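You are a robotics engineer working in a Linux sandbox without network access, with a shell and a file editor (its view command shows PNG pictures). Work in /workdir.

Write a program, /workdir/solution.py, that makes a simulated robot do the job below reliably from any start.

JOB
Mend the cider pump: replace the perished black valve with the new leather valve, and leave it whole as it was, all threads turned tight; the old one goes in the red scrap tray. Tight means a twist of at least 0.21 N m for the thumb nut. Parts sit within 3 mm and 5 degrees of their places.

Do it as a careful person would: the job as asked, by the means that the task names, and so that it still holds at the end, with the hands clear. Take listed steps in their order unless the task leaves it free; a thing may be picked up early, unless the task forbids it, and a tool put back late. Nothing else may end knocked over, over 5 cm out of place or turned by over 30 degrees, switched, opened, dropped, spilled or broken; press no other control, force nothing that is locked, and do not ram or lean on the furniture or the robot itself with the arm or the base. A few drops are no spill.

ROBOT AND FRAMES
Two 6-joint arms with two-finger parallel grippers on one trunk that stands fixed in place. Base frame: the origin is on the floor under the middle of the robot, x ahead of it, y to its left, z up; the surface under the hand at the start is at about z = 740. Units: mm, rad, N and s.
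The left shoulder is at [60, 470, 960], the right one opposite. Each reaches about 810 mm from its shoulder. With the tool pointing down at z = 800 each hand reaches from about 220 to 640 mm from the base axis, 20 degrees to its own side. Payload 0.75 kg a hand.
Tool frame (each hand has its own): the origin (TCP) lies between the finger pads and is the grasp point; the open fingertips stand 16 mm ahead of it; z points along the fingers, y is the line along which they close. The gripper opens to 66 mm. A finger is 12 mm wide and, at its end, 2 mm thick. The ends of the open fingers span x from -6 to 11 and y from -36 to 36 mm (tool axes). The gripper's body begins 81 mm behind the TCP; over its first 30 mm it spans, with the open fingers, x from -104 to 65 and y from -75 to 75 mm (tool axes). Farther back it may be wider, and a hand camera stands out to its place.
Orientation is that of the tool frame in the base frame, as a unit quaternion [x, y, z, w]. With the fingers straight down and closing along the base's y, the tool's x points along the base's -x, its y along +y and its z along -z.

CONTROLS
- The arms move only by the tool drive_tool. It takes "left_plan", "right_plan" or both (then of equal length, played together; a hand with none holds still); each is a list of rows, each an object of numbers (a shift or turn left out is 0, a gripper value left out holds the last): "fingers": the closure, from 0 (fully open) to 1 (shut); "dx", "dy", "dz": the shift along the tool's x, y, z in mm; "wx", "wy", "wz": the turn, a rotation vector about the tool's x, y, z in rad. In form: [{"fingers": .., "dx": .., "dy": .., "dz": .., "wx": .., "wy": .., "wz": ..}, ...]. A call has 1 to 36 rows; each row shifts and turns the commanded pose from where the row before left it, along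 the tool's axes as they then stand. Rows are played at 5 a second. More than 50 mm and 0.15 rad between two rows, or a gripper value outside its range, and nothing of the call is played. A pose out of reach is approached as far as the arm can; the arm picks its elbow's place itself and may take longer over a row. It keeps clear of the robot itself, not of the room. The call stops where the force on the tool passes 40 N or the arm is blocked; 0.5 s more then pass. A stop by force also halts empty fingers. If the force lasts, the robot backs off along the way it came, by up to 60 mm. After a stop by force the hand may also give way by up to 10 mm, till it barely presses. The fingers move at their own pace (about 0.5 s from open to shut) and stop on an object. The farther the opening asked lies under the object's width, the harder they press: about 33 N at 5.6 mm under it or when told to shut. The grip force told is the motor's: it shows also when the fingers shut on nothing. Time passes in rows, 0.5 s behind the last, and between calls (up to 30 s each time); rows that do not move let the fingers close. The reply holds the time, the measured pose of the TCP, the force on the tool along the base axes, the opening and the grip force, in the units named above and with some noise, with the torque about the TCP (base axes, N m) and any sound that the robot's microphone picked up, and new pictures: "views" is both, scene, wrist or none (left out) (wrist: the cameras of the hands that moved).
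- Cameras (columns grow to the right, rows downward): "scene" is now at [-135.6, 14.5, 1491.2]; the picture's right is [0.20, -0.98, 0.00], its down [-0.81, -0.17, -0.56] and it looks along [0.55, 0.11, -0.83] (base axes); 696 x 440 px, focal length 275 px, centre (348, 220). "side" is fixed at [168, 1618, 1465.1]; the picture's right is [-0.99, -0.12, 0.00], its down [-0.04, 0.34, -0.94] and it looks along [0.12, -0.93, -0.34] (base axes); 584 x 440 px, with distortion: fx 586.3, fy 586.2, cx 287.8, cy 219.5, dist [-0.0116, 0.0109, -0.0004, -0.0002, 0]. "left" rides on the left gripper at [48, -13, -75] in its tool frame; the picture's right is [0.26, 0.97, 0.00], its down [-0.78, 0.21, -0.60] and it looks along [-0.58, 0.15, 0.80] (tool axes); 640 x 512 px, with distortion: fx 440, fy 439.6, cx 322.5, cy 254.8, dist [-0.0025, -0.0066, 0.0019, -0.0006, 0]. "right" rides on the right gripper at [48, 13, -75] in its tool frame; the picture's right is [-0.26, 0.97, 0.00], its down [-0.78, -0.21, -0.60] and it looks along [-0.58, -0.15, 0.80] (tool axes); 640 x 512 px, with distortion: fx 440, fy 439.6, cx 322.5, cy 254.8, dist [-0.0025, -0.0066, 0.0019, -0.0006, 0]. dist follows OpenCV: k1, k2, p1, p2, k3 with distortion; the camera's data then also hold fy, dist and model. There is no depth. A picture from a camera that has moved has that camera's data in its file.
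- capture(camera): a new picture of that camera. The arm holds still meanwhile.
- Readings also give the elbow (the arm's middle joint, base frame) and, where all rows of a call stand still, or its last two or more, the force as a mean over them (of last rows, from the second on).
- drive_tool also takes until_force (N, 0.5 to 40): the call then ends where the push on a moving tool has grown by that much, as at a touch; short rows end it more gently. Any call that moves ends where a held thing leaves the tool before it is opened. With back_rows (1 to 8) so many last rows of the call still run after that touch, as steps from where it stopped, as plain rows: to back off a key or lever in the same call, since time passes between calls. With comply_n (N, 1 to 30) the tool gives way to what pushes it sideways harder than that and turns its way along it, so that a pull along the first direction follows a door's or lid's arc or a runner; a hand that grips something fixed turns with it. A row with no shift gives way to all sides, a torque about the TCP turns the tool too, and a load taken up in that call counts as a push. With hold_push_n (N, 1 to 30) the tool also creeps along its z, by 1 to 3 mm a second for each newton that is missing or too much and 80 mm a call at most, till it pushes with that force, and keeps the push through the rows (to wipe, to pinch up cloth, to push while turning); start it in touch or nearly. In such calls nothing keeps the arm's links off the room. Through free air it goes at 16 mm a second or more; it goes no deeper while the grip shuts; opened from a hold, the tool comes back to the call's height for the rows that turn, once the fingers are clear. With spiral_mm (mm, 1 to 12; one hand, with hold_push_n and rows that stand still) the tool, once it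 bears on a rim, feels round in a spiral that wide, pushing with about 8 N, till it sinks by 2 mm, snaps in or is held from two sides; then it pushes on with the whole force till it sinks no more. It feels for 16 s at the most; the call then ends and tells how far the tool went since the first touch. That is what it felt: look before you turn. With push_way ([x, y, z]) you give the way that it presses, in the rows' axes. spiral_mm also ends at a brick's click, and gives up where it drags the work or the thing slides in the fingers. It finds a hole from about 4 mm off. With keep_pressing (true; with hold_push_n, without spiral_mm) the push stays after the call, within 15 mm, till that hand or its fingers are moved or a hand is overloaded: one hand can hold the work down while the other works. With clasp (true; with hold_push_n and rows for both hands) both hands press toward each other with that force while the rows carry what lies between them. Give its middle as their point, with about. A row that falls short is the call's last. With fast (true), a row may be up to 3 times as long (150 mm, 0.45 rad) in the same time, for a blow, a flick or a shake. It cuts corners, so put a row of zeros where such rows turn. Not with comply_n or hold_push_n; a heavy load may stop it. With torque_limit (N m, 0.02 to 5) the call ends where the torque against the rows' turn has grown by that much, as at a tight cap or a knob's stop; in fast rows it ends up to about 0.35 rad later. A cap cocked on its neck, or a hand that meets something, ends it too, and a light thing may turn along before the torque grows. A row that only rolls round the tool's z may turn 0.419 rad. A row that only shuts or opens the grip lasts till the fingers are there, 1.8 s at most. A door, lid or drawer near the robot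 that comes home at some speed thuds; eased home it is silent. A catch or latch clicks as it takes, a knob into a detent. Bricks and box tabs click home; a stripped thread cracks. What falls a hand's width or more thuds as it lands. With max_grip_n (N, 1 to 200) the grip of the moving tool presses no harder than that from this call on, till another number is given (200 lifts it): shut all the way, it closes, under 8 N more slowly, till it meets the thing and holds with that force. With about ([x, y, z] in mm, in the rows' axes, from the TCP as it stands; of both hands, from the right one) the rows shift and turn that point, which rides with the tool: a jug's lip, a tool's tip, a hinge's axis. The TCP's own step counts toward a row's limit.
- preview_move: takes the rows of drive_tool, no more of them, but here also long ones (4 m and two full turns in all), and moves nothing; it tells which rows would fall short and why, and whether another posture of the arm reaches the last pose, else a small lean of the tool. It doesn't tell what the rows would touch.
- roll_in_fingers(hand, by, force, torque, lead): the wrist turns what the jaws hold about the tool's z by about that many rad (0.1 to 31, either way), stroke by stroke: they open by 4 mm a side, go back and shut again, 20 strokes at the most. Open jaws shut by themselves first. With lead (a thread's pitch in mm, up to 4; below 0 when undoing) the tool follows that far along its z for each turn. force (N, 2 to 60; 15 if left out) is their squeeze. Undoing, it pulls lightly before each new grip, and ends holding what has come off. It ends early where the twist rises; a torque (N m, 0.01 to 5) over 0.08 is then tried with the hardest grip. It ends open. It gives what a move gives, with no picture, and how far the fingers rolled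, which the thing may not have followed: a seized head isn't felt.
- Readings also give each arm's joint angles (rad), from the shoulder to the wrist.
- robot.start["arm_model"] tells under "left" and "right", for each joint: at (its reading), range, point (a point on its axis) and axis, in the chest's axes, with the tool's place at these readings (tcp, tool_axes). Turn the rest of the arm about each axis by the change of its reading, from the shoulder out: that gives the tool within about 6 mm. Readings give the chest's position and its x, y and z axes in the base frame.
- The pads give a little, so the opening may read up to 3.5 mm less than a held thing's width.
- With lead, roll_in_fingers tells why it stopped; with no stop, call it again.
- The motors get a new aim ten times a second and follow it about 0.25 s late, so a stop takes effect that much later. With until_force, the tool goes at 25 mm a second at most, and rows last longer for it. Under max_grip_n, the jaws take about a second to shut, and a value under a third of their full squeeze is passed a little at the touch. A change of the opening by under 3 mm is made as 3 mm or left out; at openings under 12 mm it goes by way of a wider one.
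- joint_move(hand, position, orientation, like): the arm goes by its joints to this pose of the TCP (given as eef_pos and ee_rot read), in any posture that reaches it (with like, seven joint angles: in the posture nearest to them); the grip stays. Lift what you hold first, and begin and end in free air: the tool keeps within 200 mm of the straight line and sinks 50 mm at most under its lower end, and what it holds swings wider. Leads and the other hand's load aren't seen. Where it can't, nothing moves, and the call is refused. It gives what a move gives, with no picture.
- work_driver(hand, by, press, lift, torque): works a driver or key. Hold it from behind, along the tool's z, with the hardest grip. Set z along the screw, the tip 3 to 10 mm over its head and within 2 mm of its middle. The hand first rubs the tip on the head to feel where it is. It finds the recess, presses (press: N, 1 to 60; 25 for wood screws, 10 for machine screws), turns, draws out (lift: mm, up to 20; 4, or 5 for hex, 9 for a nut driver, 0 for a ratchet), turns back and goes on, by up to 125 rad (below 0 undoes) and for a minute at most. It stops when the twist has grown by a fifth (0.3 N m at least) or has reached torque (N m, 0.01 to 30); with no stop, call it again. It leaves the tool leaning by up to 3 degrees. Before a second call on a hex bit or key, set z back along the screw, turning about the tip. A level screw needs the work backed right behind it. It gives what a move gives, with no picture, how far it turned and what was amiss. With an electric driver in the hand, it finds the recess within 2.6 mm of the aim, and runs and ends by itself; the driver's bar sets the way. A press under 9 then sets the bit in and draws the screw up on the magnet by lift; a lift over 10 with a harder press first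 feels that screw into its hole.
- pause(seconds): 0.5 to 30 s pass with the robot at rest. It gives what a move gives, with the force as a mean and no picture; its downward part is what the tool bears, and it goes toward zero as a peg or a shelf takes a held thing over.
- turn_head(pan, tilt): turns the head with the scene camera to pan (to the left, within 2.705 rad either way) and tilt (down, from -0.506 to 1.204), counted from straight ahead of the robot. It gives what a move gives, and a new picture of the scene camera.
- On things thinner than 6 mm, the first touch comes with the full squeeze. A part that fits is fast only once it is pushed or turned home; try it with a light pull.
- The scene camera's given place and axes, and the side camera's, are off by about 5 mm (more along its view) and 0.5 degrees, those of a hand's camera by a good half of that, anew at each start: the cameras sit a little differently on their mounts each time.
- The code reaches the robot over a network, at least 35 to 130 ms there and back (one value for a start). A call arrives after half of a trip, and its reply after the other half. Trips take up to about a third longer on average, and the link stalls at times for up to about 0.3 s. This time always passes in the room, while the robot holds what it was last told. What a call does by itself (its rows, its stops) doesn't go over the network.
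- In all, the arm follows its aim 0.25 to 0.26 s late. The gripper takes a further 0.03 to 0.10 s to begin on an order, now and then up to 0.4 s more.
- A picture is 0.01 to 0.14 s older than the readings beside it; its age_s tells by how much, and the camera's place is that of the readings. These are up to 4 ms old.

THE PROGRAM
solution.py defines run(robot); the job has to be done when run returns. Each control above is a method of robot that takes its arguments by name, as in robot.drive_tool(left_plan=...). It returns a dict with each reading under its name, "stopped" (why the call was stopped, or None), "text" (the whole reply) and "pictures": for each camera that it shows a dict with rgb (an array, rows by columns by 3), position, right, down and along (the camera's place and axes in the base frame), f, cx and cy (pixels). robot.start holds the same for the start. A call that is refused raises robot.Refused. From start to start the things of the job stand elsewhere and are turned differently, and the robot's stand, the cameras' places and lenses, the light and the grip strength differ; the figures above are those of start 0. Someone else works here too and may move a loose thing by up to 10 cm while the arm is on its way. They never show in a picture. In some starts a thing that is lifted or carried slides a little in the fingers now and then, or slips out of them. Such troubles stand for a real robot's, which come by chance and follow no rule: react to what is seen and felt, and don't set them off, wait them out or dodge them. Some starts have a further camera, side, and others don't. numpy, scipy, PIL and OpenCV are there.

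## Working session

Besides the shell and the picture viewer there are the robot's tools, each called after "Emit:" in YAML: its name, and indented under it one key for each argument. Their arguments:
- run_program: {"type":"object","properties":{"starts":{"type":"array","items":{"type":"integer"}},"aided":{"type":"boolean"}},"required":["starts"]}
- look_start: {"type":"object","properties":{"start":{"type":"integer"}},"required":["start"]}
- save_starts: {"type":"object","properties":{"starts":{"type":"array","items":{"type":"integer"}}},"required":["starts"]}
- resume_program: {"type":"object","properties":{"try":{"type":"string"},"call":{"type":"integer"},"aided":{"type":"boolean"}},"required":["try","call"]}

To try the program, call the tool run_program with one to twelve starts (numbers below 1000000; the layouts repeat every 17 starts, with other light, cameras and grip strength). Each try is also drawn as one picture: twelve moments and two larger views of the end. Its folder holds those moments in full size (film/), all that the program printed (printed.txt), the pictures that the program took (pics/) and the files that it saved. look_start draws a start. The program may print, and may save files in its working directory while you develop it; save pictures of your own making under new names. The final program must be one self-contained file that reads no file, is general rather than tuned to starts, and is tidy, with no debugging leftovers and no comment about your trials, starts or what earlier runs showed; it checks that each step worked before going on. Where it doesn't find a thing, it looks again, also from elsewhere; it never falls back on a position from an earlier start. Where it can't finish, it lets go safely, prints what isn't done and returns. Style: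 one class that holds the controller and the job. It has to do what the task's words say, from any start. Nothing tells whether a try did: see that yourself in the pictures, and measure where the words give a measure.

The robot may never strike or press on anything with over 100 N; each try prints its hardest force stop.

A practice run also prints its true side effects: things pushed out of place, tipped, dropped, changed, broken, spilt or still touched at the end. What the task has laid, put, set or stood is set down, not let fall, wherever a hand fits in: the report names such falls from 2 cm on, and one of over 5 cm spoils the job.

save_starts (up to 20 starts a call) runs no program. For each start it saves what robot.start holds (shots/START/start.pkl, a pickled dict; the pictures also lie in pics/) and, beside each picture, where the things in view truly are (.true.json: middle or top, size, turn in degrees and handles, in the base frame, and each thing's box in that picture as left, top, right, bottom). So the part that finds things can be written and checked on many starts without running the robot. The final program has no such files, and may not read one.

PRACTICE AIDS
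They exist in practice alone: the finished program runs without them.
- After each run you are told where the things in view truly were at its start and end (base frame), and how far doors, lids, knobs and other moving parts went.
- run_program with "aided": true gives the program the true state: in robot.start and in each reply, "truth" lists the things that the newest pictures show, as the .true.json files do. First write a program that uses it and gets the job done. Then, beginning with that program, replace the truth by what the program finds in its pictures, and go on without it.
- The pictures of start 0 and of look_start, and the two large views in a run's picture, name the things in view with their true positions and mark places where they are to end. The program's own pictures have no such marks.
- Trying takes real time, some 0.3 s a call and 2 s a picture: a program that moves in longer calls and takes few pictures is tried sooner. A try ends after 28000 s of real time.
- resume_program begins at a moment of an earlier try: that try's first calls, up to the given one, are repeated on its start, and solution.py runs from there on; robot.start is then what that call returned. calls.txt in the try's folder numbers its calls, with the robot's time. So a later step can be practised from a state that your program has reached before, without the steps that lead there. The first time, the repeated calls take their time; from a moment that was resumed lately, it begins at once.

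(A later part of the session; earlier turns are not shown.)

View /workdir/v/m1.png

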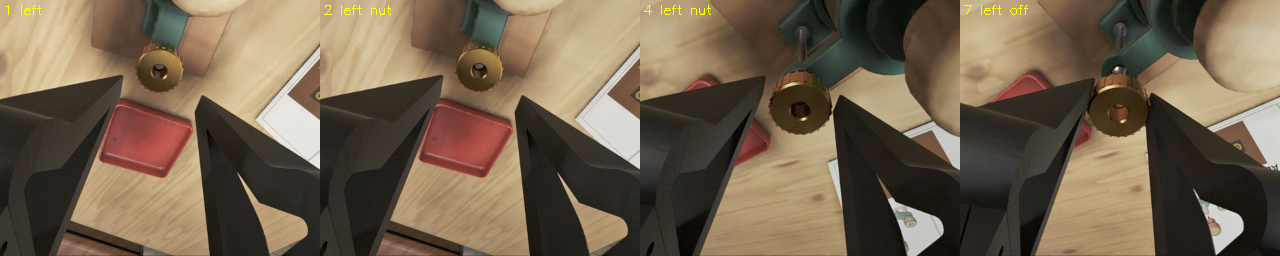

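```bash
cd /workdir; ls; wc -l src/*.py exp*.py; cat mk.sh
```

```text
V.pkl
dbg.py
errs.pkl
errs2.pkl
exp.py
exp_base.py
fing.pkl
lay.py
mk.sh
mont.py
pics
runs
shots
show.py
solution.py
src
start0
t1.py
t10.py
t2.py
t3.py
t4.py
t5.py
t6.py
t7.py
t8.py
t9.py
v
   69 src/a_geom.py
  135 src/b_solid.py
   32 src/c_parts.py
  209 src/d_view.py
  104 src/e_arm.py
   26 src/f_body.py
  125 src/m_core.py
   31 exp.py
   45 exp_base.py
  776 total
cat src/[a-l]_*.py src/m_core.py exp_base.py exp.py > solution.py
```

```bash
cd /workdir; cat src/a_geom.py src/b_solid.py src/c_parts.py
```

```text
from types import SimpleNamespace as Record

import cv2
import numpy as np
from scipy.optimize import least_squares
from scipy.spatial.transform import Rotation

# ---------------------------------------------------------------- geometry

TABLE = 740.0
UP = np.array([0.0, 0.0, 1.0])


def turn(vector):
    return Rotation.from_rotvec(np.array(vector, float)).as_matrix()


def turn_of(matrix):
    return Rotation.from_matrix(matrix[:3, :3]).as_rotvec()


def frame(position=(0, 0, 0), rotation=None):
    pose = np.eye(4)
    pose[:3, 3] = position
    if rotation is not None:
        pose[:3, :3] = rotation
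    return pose


def inverse(pose):
    return frame(-pose[:3, :3].T @ pose[:3, 3], pose[:3, :3].T)


def apply(pose, points):
    return np.asarray(points, float) @ pose[:3, :3].T + pose[:3, 3]


def unit(vector):
    vector = np.asarray(vector, float)
    return vector / (np.linalg.norm(vector, axis=-1, keepdims=True) + 1e-12)


def wrap(angle):
    return (angle + np.pi) % (2 * np.pi) - np.pi


def heading(vector):
    return float(np.arctan2(vector[1], vector[0]))


def level(angle):
    return np.array([np.cos(angle), np.sin(angle), 0.0])


def aligning(a, b):
    """The least rotation that takes direction a to direction b."""
    axis = np.cross(unit(a), unit(b))
    return turn(unit(axis) * np.arctan2(np.linalg.norm(axis), unit(a) @ unit(b)))


def nudged(pose, step, pivot):
    """The pose shifted by step[:3] and turned by step[3:] about the pivot, in the outer axes."""
    rotation = turn(step[3:])
    return frame(pivot + step[:3] + rotation @ (pose[:3, 3] - pivot), rotation @ pose[:3, :3])


def standing(x, y, z, yaw=0.0):
    return frame((x, y, z), turn(UP * yaw))


# ---------------------------------------------------------------- solids and their outlines

def round_solid(stuff, radius, low, high, x=0.0, y=0.0, top=None, bore=0.0, rims='lh'):
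    """An upright cylinder, cone or tube; rims names those of its low and high rims that show."""
    return Record(stuff=stuff, place=frame((x, y, low)), half=None, radius=radius, bore=bore,
                  top=radius if top is None else top, length=high - low, rims=rims)


def pipe(stuff, radius, start, end):
    way = np.subtract(end, start)
    return Record(stuff=stuff, place=frame(start, aligning(UP, way)), half=None, radius=radius,
                  bore=0.0, top=radius, length=np.linalg.norm(way), rims='')


def block(stuff, length, width, low, high, x=0.0):
    return Record(stuff=stuff, place=frame((x, 0, (low + high) / 2)),
                  half=np.array([length, width, high - low]) / 2)


def entry(solid, origin, rays):
    """Where each ray origin + t * ray enters the solid (t; inf where it misses)."""
    back = inverse(solid.place)
    o, d = apply(back, origin), rays @ back[:3, :3].T + 1e-9
    if solid.half is not None:
        a, b = (-solid.half - o) / d, (solid.half - o) / d
        near, far = np.minimum(a, b).max(1), np.maximum(a, b).min(1)
        return np.where((near < far) & (near > 0), near, np.inf)

    def crossing(radius, slope):
        r = radius + slope * o[2]
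        qa = d[:, 0] ** 2 + d[:, 1] ** 2 - (slope * d[:, 2]) ** 2
        qb = o[0] * d[:, 0] + o[1] * d[:, 1] - slope * r * d[:, 2]
        square = qb ** 2 - qa * (o[0] ** 2 + o[1] ** 2 - r ** 2)
        root = np.sqrt(np.where(square > 0, square, np.nan))
        return (-qb - root) / qa, (-qb + root) / qa

    slope = (solid.top - solid.radius) / solid.length
    a, b = -o[2] / d[:, 2], (solid.length - o[2]) / d[:, 2]
    near, far = np.minimum(a, b), np.maximum(a, b)
    at = o + near[:, None] * d
    across = np.hypot(at[:, 0], at[:, 1])
    first = np.where((across <= solid.radius + slope * at[:, 2]) & (across >= solid.bore), near, np.inf)
    walls = [crossing(solid.radius, slope)[0]] + ([crossing(solid.bore, 0.0)[1]] if solid.bore else [])
    for wall in walls:
        first = np.where((wall > near) & (wall < far) & (wall < first), wall, first)
    return np.where(first > 0, first, np.inf)


def cast(scene, origin, rays):
    """The nearest hit of each ray among (solids, pose) pairs, and the stuff that it is made of."""
    depth, stuff = np.full(len(rays), np.inf), np.zeros(len(rays), int)
    for solids, pose in scene:
        back = inverse(pose)
        o, d = apply(back, origin), rays @ back[:3, :3].T
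        for solid in solids:
            t = entry(solid, o, d)
            stuff = np.where(t < depth, solid.stuff, stuff)
            depth = np.minimum(t, depth)
    return depth, stuff


def outline(solids, eye, spacing):
    """Points and tangents along the rims, edges and silhouettes of solids as seen from the eye."""
    points, tangents = [], []
    for solid in solids:
        lines, rings = [], []
        if solid.half is not None:
            for axis in range(3):
                for signs in ((1, 1), (1, -1), (-1, 1), (-1, -1)):
                    corner = np.roll((1,) + signs, axis) * solid.half
                    lines.append((corner, corner * np.roll((-1, 1, 1), axis)))
        else:
            o = apply(inverse(solid.place), eye)
            slope = (solid.top - solid.radius) / solid.length
            cosine = (solid.radius + slope * o[2]) / (np.hypot(o[0], o[1]) + 1e-9)
            if abs(cosine) < 1:
                for side in (-1, 1):
                    out = level(heading(o) + side * np.arccos(cosine))
                    lines.append((out * solid.radius, out * solid.top + UP * solid.length))
            if 'l' in solid.rims:
                rings.append((solid.radius, 0.0))
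            if 'h' in solid.rims:
                rings.append((solid.top, solid.length))
            if solid.bore and 'b' in solid.rims:
                rings.append((solid.bore, solid.length))
        local = [np.zeros((0, 6))]
        for a, b in lines:
            count = int(round(np.linalg.norm(b - a) / spacing))
            along = (np.arange(count)[:, None] + 0.5) / max(count, 1)
            local.append(np.hstack([a + along * (b - a), np.tile(unit(b - a), (count, 1))]))
        for radius, z in rings:
            angle = np.linspace(0, 2 * np.pi, max(10, int(2 * np.pi * radius / spacing)), endpoint=False)
            c, s = np.cos(angle), np.sin(angle)
            local.append(np.column_stack([radius * c, radius * s, z + 0 * c, -s, c, 0 * c]))
        local = np.vstack(local)
        points.append(apply(solid.place, local[:, :3]))
        tangents.append(local[:, 3:] @ solid.place[:3, :3].T)
    return np.vstack(points), np.vstack(tangents)



def distance(solids, pose, points):
    """How far each point lies outside the solids."""
    local, least = apply(inverse(pose), points), np.full(len(points), np.inf)
    for solid in solids:
        at = (local - solid.place[:3, 3]) @ solid.place[:3, :3]
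        if solid.half is not None:
            beyond = np.abs(at) - solid.half
        else:
            across = np.hypot(at[:, 0], at[:, 1])
            radius = solid.radius + (solid.top - solid.radius) * np.clip(at[:, 2] / solid.length, 0, 1)
            beyond = np.column_stack([np.maximum(across - radius, (solid.bore or -np.inf) - across),
                                      np.abs(at[:, 2] - solid.length / 2) - solid.length / 2])
        least = np.minimum(least, np.linalg.norm(np.maximum(beyond, 0), axis=1) + np.minimum(beyond.max(1), 0))
    return least


def skin(solids, spacing):
    """Points all over the faces of the solids."""
    found = []
    for solid in solids:
        if solid.half is not None:
            grid = np.stack(np.meshgrid(*[np.linspace(-half, half, int(2 * half / spacing) + 2)
                                          for half in solid.half]), -1).reshape(-1, 3)
            local = grid[(np.abs(grid) >= solid.half).any(1)]
        else:
            rings = [(solid.radius + (solid.top - solid.radius) * share, solid.length * share)
                     for share in np.linspace(0, 1, int(solid.length / spacing) + 2)]
            rings += [(radius, z) for outer, z in ((solid.radius, 0), (solid.top, solid.length))
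                      for radius in np.arange(outer - spacing, solid.bore, -spacing)]
            local = np.array([level(angle) * radius + UP * z for radius, z in rings
                              for angle in np.linspace(0, 2 * np.pi, int(6.3 * radius / spacing) + 3)[1:]])
        found.append(apply(solid.place, local))
    return np.vstack(found)

# ---------------------------------------------------------------- the parts, each about its own bottom middle
# In the foot's axes x runs along the line of the two tie rods and the spout points along -y.

OTHER, WOOD, GREEN, COPPER, BRASS, STEEL, BEECH, LEATHER, RUBBER, RED, WHITE = range(11)
ROD_X, ROD_TOP = 58.0, 163.0
VALVE_SEAT, CAGE_SEAT, BARREL_SEAT, NUT_SEAT = 43.0, 46.0, 46.0, 156.0

FOOT = [block(WOOD, 220, 150, 0.4, 24), block(GREEN, 149.6, 37.6, 24, 34),
        round_solid(GREEN, 38.3, 24, 41.6), round_solid(GREEN, 36, 41.6, 50.4, bore=29.6, rims='hb'),
        pipe(BRASS, 6.8, (0, 30, 33.8), (0, 72, 33.8))]
for rod_x in (-ROD_X, ROD_X):
    FOOT += [round_solid(STEEL, 6.5, 34, 38, rod_x), round_solid(STEEL, 3.9, 38, ROD_TOP, rod_x, rims='')]

BARREL = [round_solid(COPPER, 28, 0, 100, rims='l')]
HEAD = [round_solid(GREEN, 28.9, 0, 9.8), round_solid(GREEN, 16.9, 9.8, 23, rims='h'),
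        pipe(BRASS, 5.5, (0, -15, 16.6), (0, -45.5, 18.2)), pipe(BRASS, 5.5, (0, -45.5, 18.2), (0, -57.2, 9.6)),
        pipe(BRASS, 5.5, (0, -57.2, 9.6), (0, -60.4, -1.5))]
for rod_x in (-ROD_X, ROD_X):
    HEAD += [round_solid(GREEN, 11.8, 0, 9.8, rod_x), block(GREEN, 24, 17.7, 0, 9.6, rod_x * 0.66)]
KNOB = [round_solid(STEEL, 5.8, -20, 0, rims=''), round_solid(BEECH, 11.9, 0, 12, rims='l'),
        round_solid(BEECH, 11.9, 12, 18, top=18, rims=''), round_solid(BEECH, 18, 18, 32, rims=''),
        round_solid(BEECH, 18, 32, 36, top=15.5, rims='h'), round_solid(BEECH, 15.5, 36, 38.5, top=5, rims='')]
NUT = [round_solid(BRASS, 9, 0, 6.4, rims='l'), round_solid(BRASS, 14, 6.4, 17.7, bore=4, rims='lhb')]
NEW_VALVE = [round_solid(LEATHER, 27, 0, 3, rims='h'), round_solid(BRASS, 12, 3, 17.5)]


def moved(solids, x=0.0, z=0.0):
    return [Record(**{**vars(solid), 'place': frame((x, 0, z)) @ solid.place}) for solid in solids]


UPPER = BARREL + moved(HEAD, z=100)
```

```bash
cd /workdir; cat src/d_view.py src/e_arm.py src/f_body.py
```

```text
# ---------------------------------------------------------------- pictures

def make_view(picture, pose):
    """An undistorted picture whose camera stands at the pose (axes: right, down, along)."""
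    focal = np.array([picture['f'], picture.get('fy', picture['f'])], float)
    centre = np.array([picture['cx'], picture['cy']], float)
    rgb = np.ascontiguousarray(picture['rgb'][..., :3])
    if picture.get('dist') is not None:
        lens = np.array([[focal[0], 0, centre[0]], [0, focal[1], centre[1]], [0, 0, 1]])
        rgb = cv2.undistort(rgb, lens, np.array(picture['dist'], float))
    tone = cv2.GaussianBlur(16 * np.sqrt(rgb.astype(np.float32)), (0, 0), 0.7)
    free = np.zeros(rgb.shape[:2], bool)
    free[5:-5, 5:-5] = True
    return Record(rgb=rgb, tone=tone, focal=focal, centre=centre, pose=pose, free=free)


def camera_pose(picture):
    axes = np.column_stack([picture['right'], picture['down'], picture['along']])
    return frame(picture['position'], Rotation.from_matrix(axes).as_matrix())


def project(view, points):
    seen = apply(inverse(view.pose), points)
    return seen[..., :2] / np.maximum(seen[..., 2:], 1.0) * view.focal + view.centre


def rays_of(view, pixels):
    flat = (np.asarray(pixels, float) - view.centre) / view.focal
    return np.concatenate([flat, np.ones(flat.shape[:-1] + (1,))], -1) @ view.pose[:3, :3].T


def on_level(view, pixels, z):
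    rays, eye = rays_of(view, pixels), view.pose[:3, 3]
    return eye + rays * (z - eye[2]) / np.minimum(rays[..., 2:], -1e-3)


def pick(image, pixels):
    column = np.clip(np.rint(pixels[..., 0]).astype(int), 0, image.shape[1] - 1)
    row = np.clip(np.rint(pixels[..., 1]).astype(int), 0, image.shape[0] - 1)
    return image[row, column]


def image_normals(view, points, tangents):
    pixels = project(view, points)
    along = unit(project(view, points + 0.1 * tangents) - pixels)
    return pixels, np.column_stack([along[:, 1], -along[:, 0]])


def profiles(image, pixels, normals, offsets):
    """The picture's values along each normal, averaged a little across it."""
    total = 0
    for side in (-1.5, 0.0, 1.5):
        at = (pixels + side * normals[:, ::-1] * (1, -1))[:, None] + offsets[None, :, None] * normals[:, None]
        at = at.astype(np.float32)
        total = total + cv2.remap(image, at[..., 0], at[..., 1], cv2.INTER_LINEAR,
                                  borderMode=cv2.BORDER_REPLICATE)
    return total / 3


def best_peak(strength, score, offsets):
    """For each row the offset, between samples, of the peak of strength with the best score."""
    peak = (strength[:, 1:-1] >= strength[:, 2:]) & (strength[:, 1:-1] > strength[:, :-2])
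    score = score[:, 1:-1] * peak
    rows, at = np.arange(len(score)), score.argmax(1) + 1
    a, b, c = strength[rows, at - 1], strength[rows, at], strength[rows, at + 1]
    shift = np.clip(0.5 * (a - c) / (a - 2 * b + c - 1e-6), -1, 1) * (offsets[1] - offsets[0])
    return offsets[at] + shift, b * (score.max(1) > 0)


# ---------------------------------------------------------------- the fingers, as the hand camera sees them

FINGER_BACK, FINGER_TIP_BACK = (-26.15, 6.65, -50.0), (-2.07, -0.07, 16.34)
FINGER_TIP_FRONT, FINGER_FRONT = (8.14, 0.02, 16.52), (17.05, 22.3, -30.0)
FINGER_TIP_OUTER = (8.14, 1.38, 16.06)
FINGER_ROOT = [(22, 7, -42), (22, 60, -42), (-26, 7, -50), (-26, 60, -50), (20, 7, -64), (20, 60, -64)]


def finger_points(points, width, side):
    return (np.array(points, float) + (0, width / 2, 0)) * (1, side, 1)


def calibrate(picture, mount, width):
    """The hand camera's pose in the tool frame, from the straight edges of the open fingers."""
    points, tangents = [], []
    for side in (-1, 1):
        corner = FINGER_TIP_OUTER if side * mount[1, 3] > 0 else FINGER_TIP_FRONT
        for ends, span in (((FINGER_BACK, FINGER_TIP_BACK), (0.1, 0.95, 30)),
                           ((FINGER_TIP_BACK, FINGER_TIP_FRONT), (0.2, 0.8, 12)),
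                           ((corner, FINGER_FRONT), (0.06, 0.7, 25))):
            a, b = finger_points(ends, width, side)
            points.append(a + np.linspace(*span)[:, None] * (b - a))
            tangents.append(np.tile(unit(b - a) * side, (span[2], 1)))
    points, tangents = np.vstack(points), np.vstack(tangents)
    view = make_view(picture, mount)
    bright = cv2.GaussianBlur(view.rgb.astype(np.float32), (0, 0), 0.8).max(2)
    spread = np.array([3, 3, 3, 0.004, 0.004, 0.004])
    step = np.zeros(6)
    for reach in (45, 30, 20, 12, 6, 3):
        view.pose = nudged(mount, step, mount[:3, 3])
        pixels, normals = image_normals(view, points, tangents)
        offsets = np.arange(-reach - 4, reach + 4.1, 0.5)
        values = profiles(bright, pixels, normals, offsets)
        rise = values[:, 8:-4] - values[:, 4:-8]
        shift, strength = best_peak(rise, rise * (values[:, :-12] < 70), offsets[6:-6])
        good = (strength > 15) & pick(view.free, pixels)
        found = pixels + shift[:, None] * normals

        def misfit(trial):
            view.pose = nudged(mount, trial, mount[:3, 3])
            return np.r_[((project(view, points) - found) * normals).sum(1)[good], trial / spread]

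        step = least_squares(misfit, step, loss='cauchy', f_scale=max(1, reach / 5), x_scale=spread).x
    return nudged(mount, step, mount[:3, 3]), np.sum(np.abs(misfit(step)[:-6]) < 1.2) / len(points)


def mask_fingers(view, mount, width):
    """Marks the fingers' share of a hand camera's picture as not free."""
    tool_view = Record(pose=mount, focal=view.focal, centre=view.centre)
    mask = np.zeros(view.free.shape, np.uint8)
    blade = [FINGER_BACK, FINGER_TIP_BACK, FINGER_TIP_FRONT, FINGER_TIP_OUTER, FINGER_FRONT, (-29, 7.4, -58),
             (20, 29, -45), (18, 7, -58)]
    for side in (-1, 1):
        for piece in (blade, FINGER_ROOT):
            corners = project(tool_view, finger_points(piece, width, side))
            cv2.fillConvexPoly(mask, cv2.convexHull(np.rint(corners).astype(np.int32)), 1)
    view.free &= cv2.dilate(mask, np.ones((9, 9), np.uint8)) == 0


# ---------------------------------------------------------------- fitting a part's outline to a picture

def visible_outline(view, solids, pose, others, pixel_spacing):
    eye = view.pose[:3, 3]
    middle = apply(pose, np.mean([solid.place[:3, 3] for solid in solids], 0))
    spacing = pixel_spacing * np.linalg.norm(middle - eye) / view.focal[0]
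    points, tangents = outline(solids, apply(inverse(pose), eye), spacing)
    keep = pick(view.free, project(view, apply(pose, points)))
    points, tangents = points[keep], tangents[keep]
    rays = apply(pose, points) - eye
    depth, _ = cast([(solids, pose)] + list(others), eye, rays)
    keep = (1 - depth) * np.linalg.norm(rays, axis=1) < 0.8
    return points[keep], tangents[keep]


def refine(view, solids, pose, guess, spread, others, reaches):
    """Draws the outline onto the picture's edges; spread is how far the pose may stray from the guess."""
    middle = np.mean([solid.place[:3, 3] for solid in solids], 0)
    result = Record(pose=pose, quality=0.0, count=0, weight=np.diag(spread ** -2.0))
    for reach in reaches:
        points, tangents = visible_outline(view, solids, pose, others, 5.0)
        if len(points) < 15:
            return Record(pose=pose, quality=0.0, count=0, weight=result.weight)
        pixels, normals = image_normals(view, apply(pose, points), tangents @ pose[:3, :3].T)
        offsets = np.arange(-reach - 1.5, reach + 1.6, 0.5)
        values = profiles(view.tone, pixels, normals, offsets)
        rise = np.linalg.norm(values[:, 2:] - values[:, :-2], axis=2)
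        offsets = offsets[1:-1]
        shift, strength = best_peak(rise, np.minimum(rise, 25) * np.exp(-(offsets / reach) ** 2), offsets)
        found, trust = pixels + shift[:, None] * normals, np.clip((strength - 3) / 9, 0, 1)
        for _ in range(3):
            placed, pivot = apply(pose, points), apply(pose, middle)
            here = project(view, placed)
            error = ((found - here) * normals).sum(1)
            slope = np.column_stack([((project(view, placed + 0.01 * axis) - here) * normals).sum(1) / 0.01
                                     for axis in np.eye(3)])
            slope = np.hstack([slope, np.cross(placed - pivot, slope)])
            share = 0.25 * trust / (1 + (error / max(0.8, reach / 3)) ** 2)
            weight = slope.T @ (slope * share[:, None]) + np.diag(spread ** -2.0)
            stray = np.r_[pivot - apply(guess, middle), turn_of(pose @ inverse(guess))]
            pose = nudged(pose, np.linalg.solve(weight, slope.T @ (share * error) - stray / spread ** 2), pivot)
        result = Record(pose=pose, quality=float(np.mean(trust * (np.abs(error) < 1.5))), count=len(points),
                        weight=weight)
    return result


def likely_shifts(view, solids, pose, others, reach, count):
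    """The shifts in the picture, up to reach pixels, at which the outline meets most edges."""
    points, tangents = visible_outline(view, solids, pose, others, 7.0)
    if len(points) < 10:
        return []
    pixels, normals = image_normals(view, apply(pose, points), tangents @ pose[:3, :3].T)
    soft = cv2.GaussianBlur(view.tone, (0, 0), 1.8)
    across, down = cv2.Sobel(soft, -1, 1, 0) / 8, cv2.Sobel(soft, -1, 0, 1) / 8
    maps = np.stack([np.minimum(np.linalg.norm(across * np.cos(a) + down * np.sin(a), axis=2), 5) * view.free
                     for a in np.arange(8) * np.pi / 8], -1)
    maps = np.maximum(maps - 0.6 * np.roll(maps, 4, -1), 0)
    bins = np.rint(np.arctan2(normals[:, 1], normals[:, 0]) * 8 / np.pi).astype(int) % 8
    steps = np.arange(-(reach // 3), reach // 3 + 1) * 3
    columns = np.clip(np.rint(pixels[:, :1]).astype(int) + steps, 0, maps.shape[1] - 1)
    rows = np.clip(np.rint(pixels[:, 1:]).astype(int) + steps, 0, maps.shape[0] - 1)
    score = maps[rows[:, :, None], columns[:, None, :], bins[:, None, None]].mean(0)
    peaks = np.argwhere(score >= cv2.dilate(score, np.ones((5, 5), np.uint8)))
    peaks = peaks[np.argsort(-score[tuple(peaks.T)])[:count]]
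    return [np.array([steps[column], steps[row]], float) for row, column in peaks]


def fit(view, solids, guess, spread, others=(), reach=0, tries=3):
    """The pose of a part near the guess, searched up to reach pixels away, and how well it fits."""
    spread = np.array(spread, float)
    starts = [guess]
    middle = apply(guess, np.mean([solid.place[:3, 3] for solid in solids], 0))
    depth = apply(inverse(view.pose), middle)[2]
    for shift in likely_shifts(view, solids, guess, others, reach, tries) if reach else []:
        starts.append(frame(view.pose[:3, :2] @ (shift * depth / view.focal)) @ guess)
    rough = [refine(view, solids, start, guess, spread, others, (10, 8, 6, 4)) for start in starts]
    most = max(1, max(result.count for result in rough))
    best = max(rough, key=lambda result: result.quality * np.sqrt(result.count / most))
    return refine(view, solids, best.pose, guess, spread, others, (5, 4, 3, 2.5))


# ---------------------------------------------------------------- the arms

DOWN = np.diag([-1.0, 1.0, -1.0])
MOVING = [0, 1, 3, 4, 5, 6]


def aimed(way, lean):
    """The tool's axes when it leans from straight down toward the heading way, the jaws closing level."""
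    return turn(UP * way) @ turn((0, -lean, 0)) @ DOWN


def make_arm(model, chest):
    """The six moving joints of an arm, as they stand at the model's readings, in the base frame."""
    points = apply(chest, np.array(model['point'])[MOVING])
    return Record(at=np.array(model['at'])[MOVING], limits=np.array(model['range'])[MOVING], points=points,
                  axes=unit(np.array(model['axis'])[MOVING] @ chest[:3, :3].T), shoulder=points[1],
                  tool=chest @ frame(model['tcp'], Rotation.from_matrix(np.array(model['tool_axes']).T).as_matrix()))


def forward(arm, joints):
    """The tool's pose, the joints' points, and how the TCP shifts and the tool turns with each joint."""
    total, points, axes = np.eye(4), [], []
    turns = Rotation.from_rotvec(arm.axes * (joints - arm.at)[:, None]).as_matrix()
    for point, axis, rotation in zip(arm.points, arm.axes, turns):
        points.append(apply(total, point))
        axes.append(total[:3, :3] @ axis)
        total = total @ frame(point - rotation @ point, rotation)
    tool = total @ arm.tool
    return tool, np.array(points), np.hstack([np.cross(axes, tool[:3, 3] - points), axes]).T


def angle_about(axis, a, b):
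    return np.arctan2(axis @ np.cross(a, b), a @ b - (a @ axis) * (b @ axis))


def solve(arm, pose):
    """The joints for a pose, elbow up and wrist bent forward; None if it is out of reach."""
    shoulder, elbow, wrist = arm.points[1], arm.points[2], arm.points[4]
    goal = apply(pose @ inverse(arm.tool), wrist) - shoulder
    upper, fore = elbow - shoulder, wrist - elbow
    cosine = (goal @ goal - upper @ upper - fore @ fore) / (2 * np.linalg.norm(upper) * np.linalg.norm(fore))
    if abs(cosine) >= 1:
        return None
    change = np.zeros(6)
    change[2] = np.arccos(cosine) - angle_about(arm.axes[2], upper, fore)
    change[0] = angle_about(arm.axes[0], wrist - shoulder, goal)
    change[1] = angle_about(arm.axes[1], upper + turn(arm.axes[2] * change[2]) @ fore,
                            turn(-arm.axes[0] * change[0]) @ goal)
    rest = (turn(arm.axes[0] * change[0]) @ turn(arm.axes[1] * (change[1] + change[2]))).T
    rest = rest @ pose[:3, :3] @ arm.tool[:3, :3].T
    along, pointing = unit(fore), arm.tool[:3, 2]
    change[4] = np.arccos(np.clip(along @ rest @ pointing, -1, 1)) - angle_about(arm.axes[4], along, pointing)
    change[3] = angle_about(arm.axes[3], pointing, rest @ pointing)
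    rest = (turn(arm.axes[3] * change[3]) @ turn(arm.axes[4] * change[4])).T @ rest
    change[5] = angle_about(arm.axes[5], arm.tool[:3, 0], rest @ arm.tool[:3, 0])
    return wrap(arm.at + change)


def ease(arm, joints):
    """How far (rad) the joints are from their stops, a straight elbow and a straight wrist."""
    if joints is None:
        return -1.0
    return min(np.min(joints - arm.limits[:, 0]), np.min(arm.limits[:, 1] - joints),
               joints[2] - 0.27, joints[4] - 0.2)


# The tool truly lies off its reading by offsets of the joints, of the arm's stand and of the tool's flange.
ERROR_SPREAD = np.r_[[0.007] * 3, [0.035] * 3, [0.003] * 12, [5.0] * 3, [0.01] * 3, [1.5] * 3, [0.006] * 3]
ERROR_REST = np.r_[[0.7] * 3, [0.004] * 3]


def carried(offset):
    """How a small shift and turn of a body at one point shows at another point, offset from it."""
    link = np.eye(6)
    link[:3, 3:] = np.cross(np.eye(3), offset).T
    return link


def error_terms(arm, joints):
    tool, _, slopes = forward(arm, joints)
    return np.hstack([slopes, slopes * np.sin(joints), slopes * np.cos(joints),
                      carried(tool[:3, 3] - arm.shoulder), np.kron(np.eye(2), tool[:3, :3])])



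PLAY = np.array([0.002, 0.009, 0.005, 0.002, 0.003, 0.002])  # how far each joint trails its aim (rad)


def between(poses, step, angle):
    """The poses with so many more between them that no piece is longer than the step and the angle."""
    dense = poses[:1]
    for a, b in zip(poses, poses[1:]):
        shift, twist = b[:3, 3] - a[:3, 3], turn_of(inverse(a) @ b)
        count = int(max(1, np.ceil(np.linalg.norm(shift) / step), np.ceil(np.linalg.norm(twist) / angle)))
        dense += [frame(a[:3, 3] + shift * share, a[:3, :3] @ turn(twist * share))
                  for share in np.arange(1, count + 1) / count]
    return dense


def rows_through(poses):
    steps = [inverse(a) @ b for a, b in zip(poses, poses[1:])]
    return [dict(zip(('dx', 'dy', 'dz', 'wx', 'wy', 'wz'), map(float, np.r_[step[:3, 3], turn_of(step)])))
            for step in steps]

# ---------------------------------------------------------------- the room that a hand takes up

# Cross sections of a finger along the tool's z: z, least and most x, least and most y beyond the half opening.
FINGER_SECTIONS = np.array([(-76, -21, 21, 0, 24), (-62, -27, 28, 4, 24), (-46, -27, 28, 5, 23),
                            (-20, -15, 19, 3, 14), (0, -8, 13, 1, 6.5), (16.4, -2, 8, 0, 1.5)], float)
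HAND_BOXES = [((-21, -75, -104), (21, 75, -74)), ((-104, -27, -142), (-50, 27, -88)), ((-50, -20, -136), (-21, 20, -96)),
              ((21, -28, -95), (62, 28, -66)), ((-32, -32, -225), (32, 32, -104))]
HAND_SKIN = skin([Record(place=frame(np.add(low, high) / 2), half=np.subtract(high, low) / 2)
                  for low, high in HAND_BOXES], 9.0)


def finger_skin():
    points = []
    for z in np.linspace(FINGER_SECTIONS[0, 0], FINGER_SECTIONS[-1, 0], 19):
        x0, x1, y0, y1 = (np.interp(z, FINGER_SECTIONS[:, 0], column) for column in FINGER_SECTIONS.T[1:])
        points += [(x, y, z) for x in np.linspace(x0, x1, int((x1 - x0) / 6) + 2) for y in (y0, y1)]
        points += [(x, (y0 + y1) / 2, z) for x in (x0, x1)]
    return np.array(points)


FINGER_SKIN = finger_skin()


def hand_skin(width):
    return np.vstack([HAND_SKIN] + [finger_points(FINGER_SKIN, width, side) for side in (-1, 1)])
```

```bash
cd /workdir; cat src/m_core.py exp_base.py exp.py
```

```text
HANDS = ('left', 'right')
FULL_WIDTH = 66.0


class PumpMender:
    """Controls both arms and does the job."""

    def __init__(self, robot):
        self.robot, self.now = robot, robot.start
        chest = frame(self.now['chest position'], np.array(self.now['chest axes']).T)
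        self.arms = {hand: make_arm(self.now['arm_model'][hand], chest) for hand in HANDS}
        self.mounts = {}
        self.slack = {hand: np.zeros(6) for hand in HANDS}
        size = len(ERROR_SPREAD)
        self.slots = {'left': slice(0, size), 'right': slice(size, 2 * size), 'foot': slice(2 * size, None)}
        self.belief = np.zeros(2 * size + 3)
        self.doubt = np.diag(np.r_[ERROR_SPREAD, ERROR_SPREAD, 50, 50, 0.5] ** 2)

    # ------------------------------------------------------------ where the hands are

    def read(self, hand):
        return frame(self.now[hand + '_eef_pos'], Rotation.from_quat(self.now[hand + '_ee_rot']).as_matrix())

    def joints(self, hand):
        return np.array(self.now[hand + '_joint angles'])[MOVING]

    def width(self, hand):
        return float(self.now[hand + '_width'])

    def offset(self, hand, joints):
        return error_terms(self.arms[hand], joints) @ self.belief[self.slots[hand]]

    def tool(self, hand):
        """The best guess of the tool's true pose."""
        read = self.read(hand)
        return nudged(read, self.offset(hand, self.joints(hand)), read[:3, 3])

    def as_read(self, hand, pose):
        """What the readings will say when the tool truly is at the pose."""
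        read = nudged(pose, -self.offset(hand, self.joints(hand)), pose[:3, 3])
        for _ in range(2):
            joints = solve(self.arms[hand], read)
            if joints is not None:
                read = nudged(pose, -self.offset(hand, joints), pose[:3, 3])
        return read

    def foot(self):
        x, y, yaw = self.belief[self.slots['foot']]
        return standing(x, y, TABLE, yaw)

    def learn(self, hand, seen, solids):
        """Takes a fit of the pump's foot into the belief about the hand's offsets and the foot's place."""
        middle = np.mean([solid.place[:3, 3] for solid in solids], 0)
        foot, tool = self.foot(), self.tool(hand)
        pivot = apply(seen.pose, middle)
        from_tool = carried(pivot - tool[:3, 3])
        slope = np.zeros((6, len(self.belief)))
        slope[:, self.slots[hand]] = -from_tool @ error_terms(self.arms[hand], self.joints(hand))
        slope[:, self.slots['foot']] = carried(pivot - foot[:3, 3])[:, [0, 1, 5]]
        noise = 9 * np.linalg.inv(seen.weight) + from_tool @ np.diag(ERROR_REST ** 2) @ from_tool.T
        surprise = np.r_[pivot - apply(foot, middle), turn_of(seen.pose @ inverse(foot))]
        expected = np.linalg.inv(slope @ self.doubt @ slope.T + noise)
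        gain = self.doubt @ slope.T @ expected
        self.belief = self.belief + gain @ surprise
        self.doubt = self.doubt - gain @ slope @ self.doubt
        seen.pose = self.tool(hand) @ inverse(tool) @ seen.pose
        return surprise @ expected @ surprise

    # ------------------------------------------------------------ moving

    def drive(self, hand, rows, **options):
        self.now = self.robot.drive_tool(**{hand + '_plan': rows}, **options)
        return self.now['stopped']

    def follow(self, hand, poses, step=35.0, angle=0.12, **options):
        """Leads the readings through the poses, taking up each joint's play as it reverses."""
        arm, before = self.arms[hand], self.slack[hand]
        aims, slack = [self.read(hand)], before
        last = solve(arm, aims[0])
        for pose in between(aims + poses, step, angle)[1:]:
            joints = solve(arm, pose)
            if joints is not None:
                slack, last = np.clip(slack + (joints - last) / (0.2 * PLAY), -1, 1), joints
                pose = forward(arm, joints + PLAY * (slack - before))[0]
            aims.append(pose)
        rows = rows_through(between(aims, 48.0, 0.44 if options.get('fast') else 0.145))
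        for first in range(0, len(rows), 36):
            if self.drive(hand, rows[first:first + 36], **options):
                self.slack[hand] = np.zeros(6)
                return self.now['stopped']
        self.slack[hand] = np.clip(slack + (last - solve(arm, self.read(hand))) / PLAY, -1, 1)
        return None

    def move(self, hand, *poses, **options):
        return self.follow(hand, [self.as_read(hand, pose) for pose in poses], **options)

    def settle(self, hand, pose, within=0.7, tries=6):
        """Moves to the pose and then takes out what sag and friction have left."""
        for _ in range(tries):
            tool = self.tool(hand)
            if (np.linalg.norm(tool[:3, 3] - pose[:3, 3]) < within
                    and np.linalg.norm(turn_of(inverse(tool) @ pose)) < 0.012 * within):
                return True
            if self.move(hand, pose, step=20.0):
                break
        return False

    def jaws(self, hand, width, force=None):
        options = {} if force is None else {'max_grip_n': force}
        self.drive(hand, [{'fingers': float(np.clip(1 - width / FULL_WIDTH, 0, 1))}], **options)
        return self.width(hand)

    # ------------------------------------------------------------ looking

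    def view(self, hand):
        picture = self.robot.capture(camera=hand)['pictures'][hand]
        view = make_view(picture, self.tool(hand) @ self.mounts[hand])
        mask_fingers(view, self.mounts[hand], self.width(hand))
        return view

    def calibrate_cameras(self):
        for hand in HANDS:
            picture = self.now['pictures'][hand]
            self.mounts[hand], _ = calibrate(picture, inverse(self.read(hand)) @ camera_pose(picture), self.width(hand))
import pickle
np.set_printoptions(suppress=True,linewidth=200,precision=2)
PUMP=FOOT+moved(UPPER,z=46)+moved(KNOB,z=186)
class X(PumpMender):
    log=[]
    def __init__(s,robot):
        now=robot.start
        if RESUME:
            class R: start=pickle.load(open('/workdir/shots/%d/start.pkl'%RESUME[1],'rb'))
            PumpMender.__init__(s,R);s.robot=robot;s.now=now
            L=pickle.load(open('/workdir/runs/'+RESUME[0]+'/log.pkl','rb'));s.belief,s.doubt,s.mounts=L['belief'],L['doubt'],L['mounts'];s.old=L
        else: PumpMender.__init__(s,robot)
        s.keep={}
    def tr(s,*names):
        t=s.log[-1]['truth'] or []
        print('   ',[(o['name'][-8:],o['centre'],o['yaw'],o['tilt']) for o in t if 'centre' in o and any(n in o['name'] for n in names)])
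    def truth(s,name):
        return [o for o in s.robot.start['truth'] if o['name']==name and 'centre' in o]
    def begin(s):
        s.calibrate_cameras()
        o=s.truth('cider pump foot')[0]
        s.belief[-3:]=o['centre'][0],o['centre'][1],np.radians(o['yaw'])
    def fix(s,h,solids,reach=30,tag=''):
        v=s.view(h);f=fit(v,solids,s.foot(),[30,30,30,.1,.1,.1],reach=reach,tries=4)
        s.log.append(dict(tag=tag,h=h,rgb=v.rgb,free=v.free,pose=v.pose,focal=v.focal,centre=v.centre,tool=s.tool(h),fit=f.pose,truth=s.now.get('truth')))
        c=s.learn(h,f,solids) if f.quality>.5 else -1
        print('fix',h,tag,'q %.2f n %d chi %.1f'%(f.quality,f.count,c),(f.pose[:3,3]-s.foot()[:3,3]))
        return f.pose
    def view(s,h):
        r=s.robot.capture(camera=h);s.now['truth']=r.get('truth');v=make_view(r['pictures'][h],s.tool(h)@s.mounts[h]);mask_fingers(v,s.mounts[h],s.width(h));return v
    def snap(s,h,tag=''):
        v=s.view(h);s.log.append(dict(tag=tag,h=h,rgb=v.rgb,free=v.free,pose=v.pose,focal=v.focal,centre=v.centre,tool=s.tool(h),fit=s.foot(),truth=s.now.get('truth')));return v
    def jgo(s,h,pose):
        q0=s.joints(h);q1=solve(s.arms[h],s.as_read(h,pose))
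        assert ease(s.arms[h],q1)>0,('unreachable',q1)
        n=int(np.ceil(abs(q1-q0).max()/0.1))+1
        if s.follow(h,[forward(s.arms[h],q0+(q1-q0)*k/n)[0] for k in range(1,n+1)],45,.14): print('STOP',s.now['stopped'])
    def st(s,h,tag=''):
        n=s.now;print(tag,'t%.0f'%n['time'],s.tool(h)[:3,3].round(1),'F',n[h+'_contact_force'],'M',n[h+'_wrist_torque'],'w',n[h+'_width'],'g',n[h+'_gripper_force'],n['stopped'] or '',[l for l in n['text'].split('\n') if 'sound' in l or 'hear' in l] or '')
    def save(s):
        pickle.dump(dict(log=s.log,belief=s.belief,doubt=s.doubt,mounts=s.mounts,keep=s.keep),open('log.pkl','wb'))
def run(robot):
    x=X(robot)
    try: job(x)
    finally: x.save()
RESUME=('018_start9',9)
def down(x,h,n=14,f=4):
    T=x.tool(h);return x.move(h,frame([0,0,-n])@T,step=2.,until_force=f)
def park(x,h,p,way,lean,hz):
    x.move(h,frame([0,0,70])@x.tool(h))
    x.jgo(h,frame((p[0],p[1],1000),aimed(way,lean)));x.move(h,frame((p[0],p[1],740+hz+30),aimed(way,lean)))
    x.settle(h,frame((p[0],p[1],740+hz+8),aimed(way,lean)),1.5,2);down(x,h,16);x.jaws(h,45)
    x.move(h,frame([0,0,50])@x.tool(h));x.snap(h,'parked');x.tr('nut','foot')
    x.move(h,frame([0,0,150])@x.tool(h))
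def job(x):
    x.belief[-3:]+=[26,5,.245];x.doubt[-3:,-3:]+=np.diag([100,100,.01])
    yaw=x.belief[-1];x.jaws('right',66)
    h='left';w0=yaw
    def roll(a,n,dz=0): return [{'wz':-a/n,'dz':-dz/n}]*n
    nut=apply(x.foot(),[58,0,180]);P=PUMP
    x.jaws(h,38);x.jgo(h,frame(nut+[-40,40,100],aimed(w0,.2)));x.fix(h,P,60)
    nut=apply(x.foot(),[58,0,180])
    x.settle(h,frame(nut+[0,0,45],aimed(w0,0)),2,2);Pp=x.fix(h,P,30)
    def nutfit(g):
        v=x.snap(h,'nut');N=fit(v,NUT,g,[5,5,5,.03,.03,.001],others=[(P,Pp)],reach=30);print('nut %.2f'%N.quality,N.pose[:3,3],x.tool(h)[:3,3],[o['centre'] for o in x.log[-1]['truth'] if 'nut' in o['name']]);return N.pose
    C=nutfit(Pp@frame((58,0,158)))[:3,3]+[0,0,21]
    x.settle(h,frame(C+[0,0,10],aimed(w0,0)),1.5,2)
    C=nutfit(Pp@frame((58,0,158)))[:3,3]+[0,0,21]
    x.settle(h,frame(C,aimed(w0,0)),1,3);x.drive(h,roll(.6,2))
    for k in range(24):
        x.drive(h,roll(-1.2,3)+[{},{'fingers':1.}]+roll(1.2,3,.24 if k<21 else 0)+([{},{'fingers':1-36/66}] if k<23 else []))
        if k%8==7: x.st(h);nutfit(standing(*(x.tool(h)[:3,3]-[0,0,21])))
    x.move(h,frame([0,0,25])@x.tool(h));x.snap(h,'off');x.tr('nut','foot')
    x.move(h,frame(x.tool(h)[:3,3]+[-50,30,30],aimed(w0,.1)))
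    park(x,h,(300,400),-.3,0,21)
    x.jgo(h,frame((300,380,1050),DOWN));x.jaws(h,66)
```

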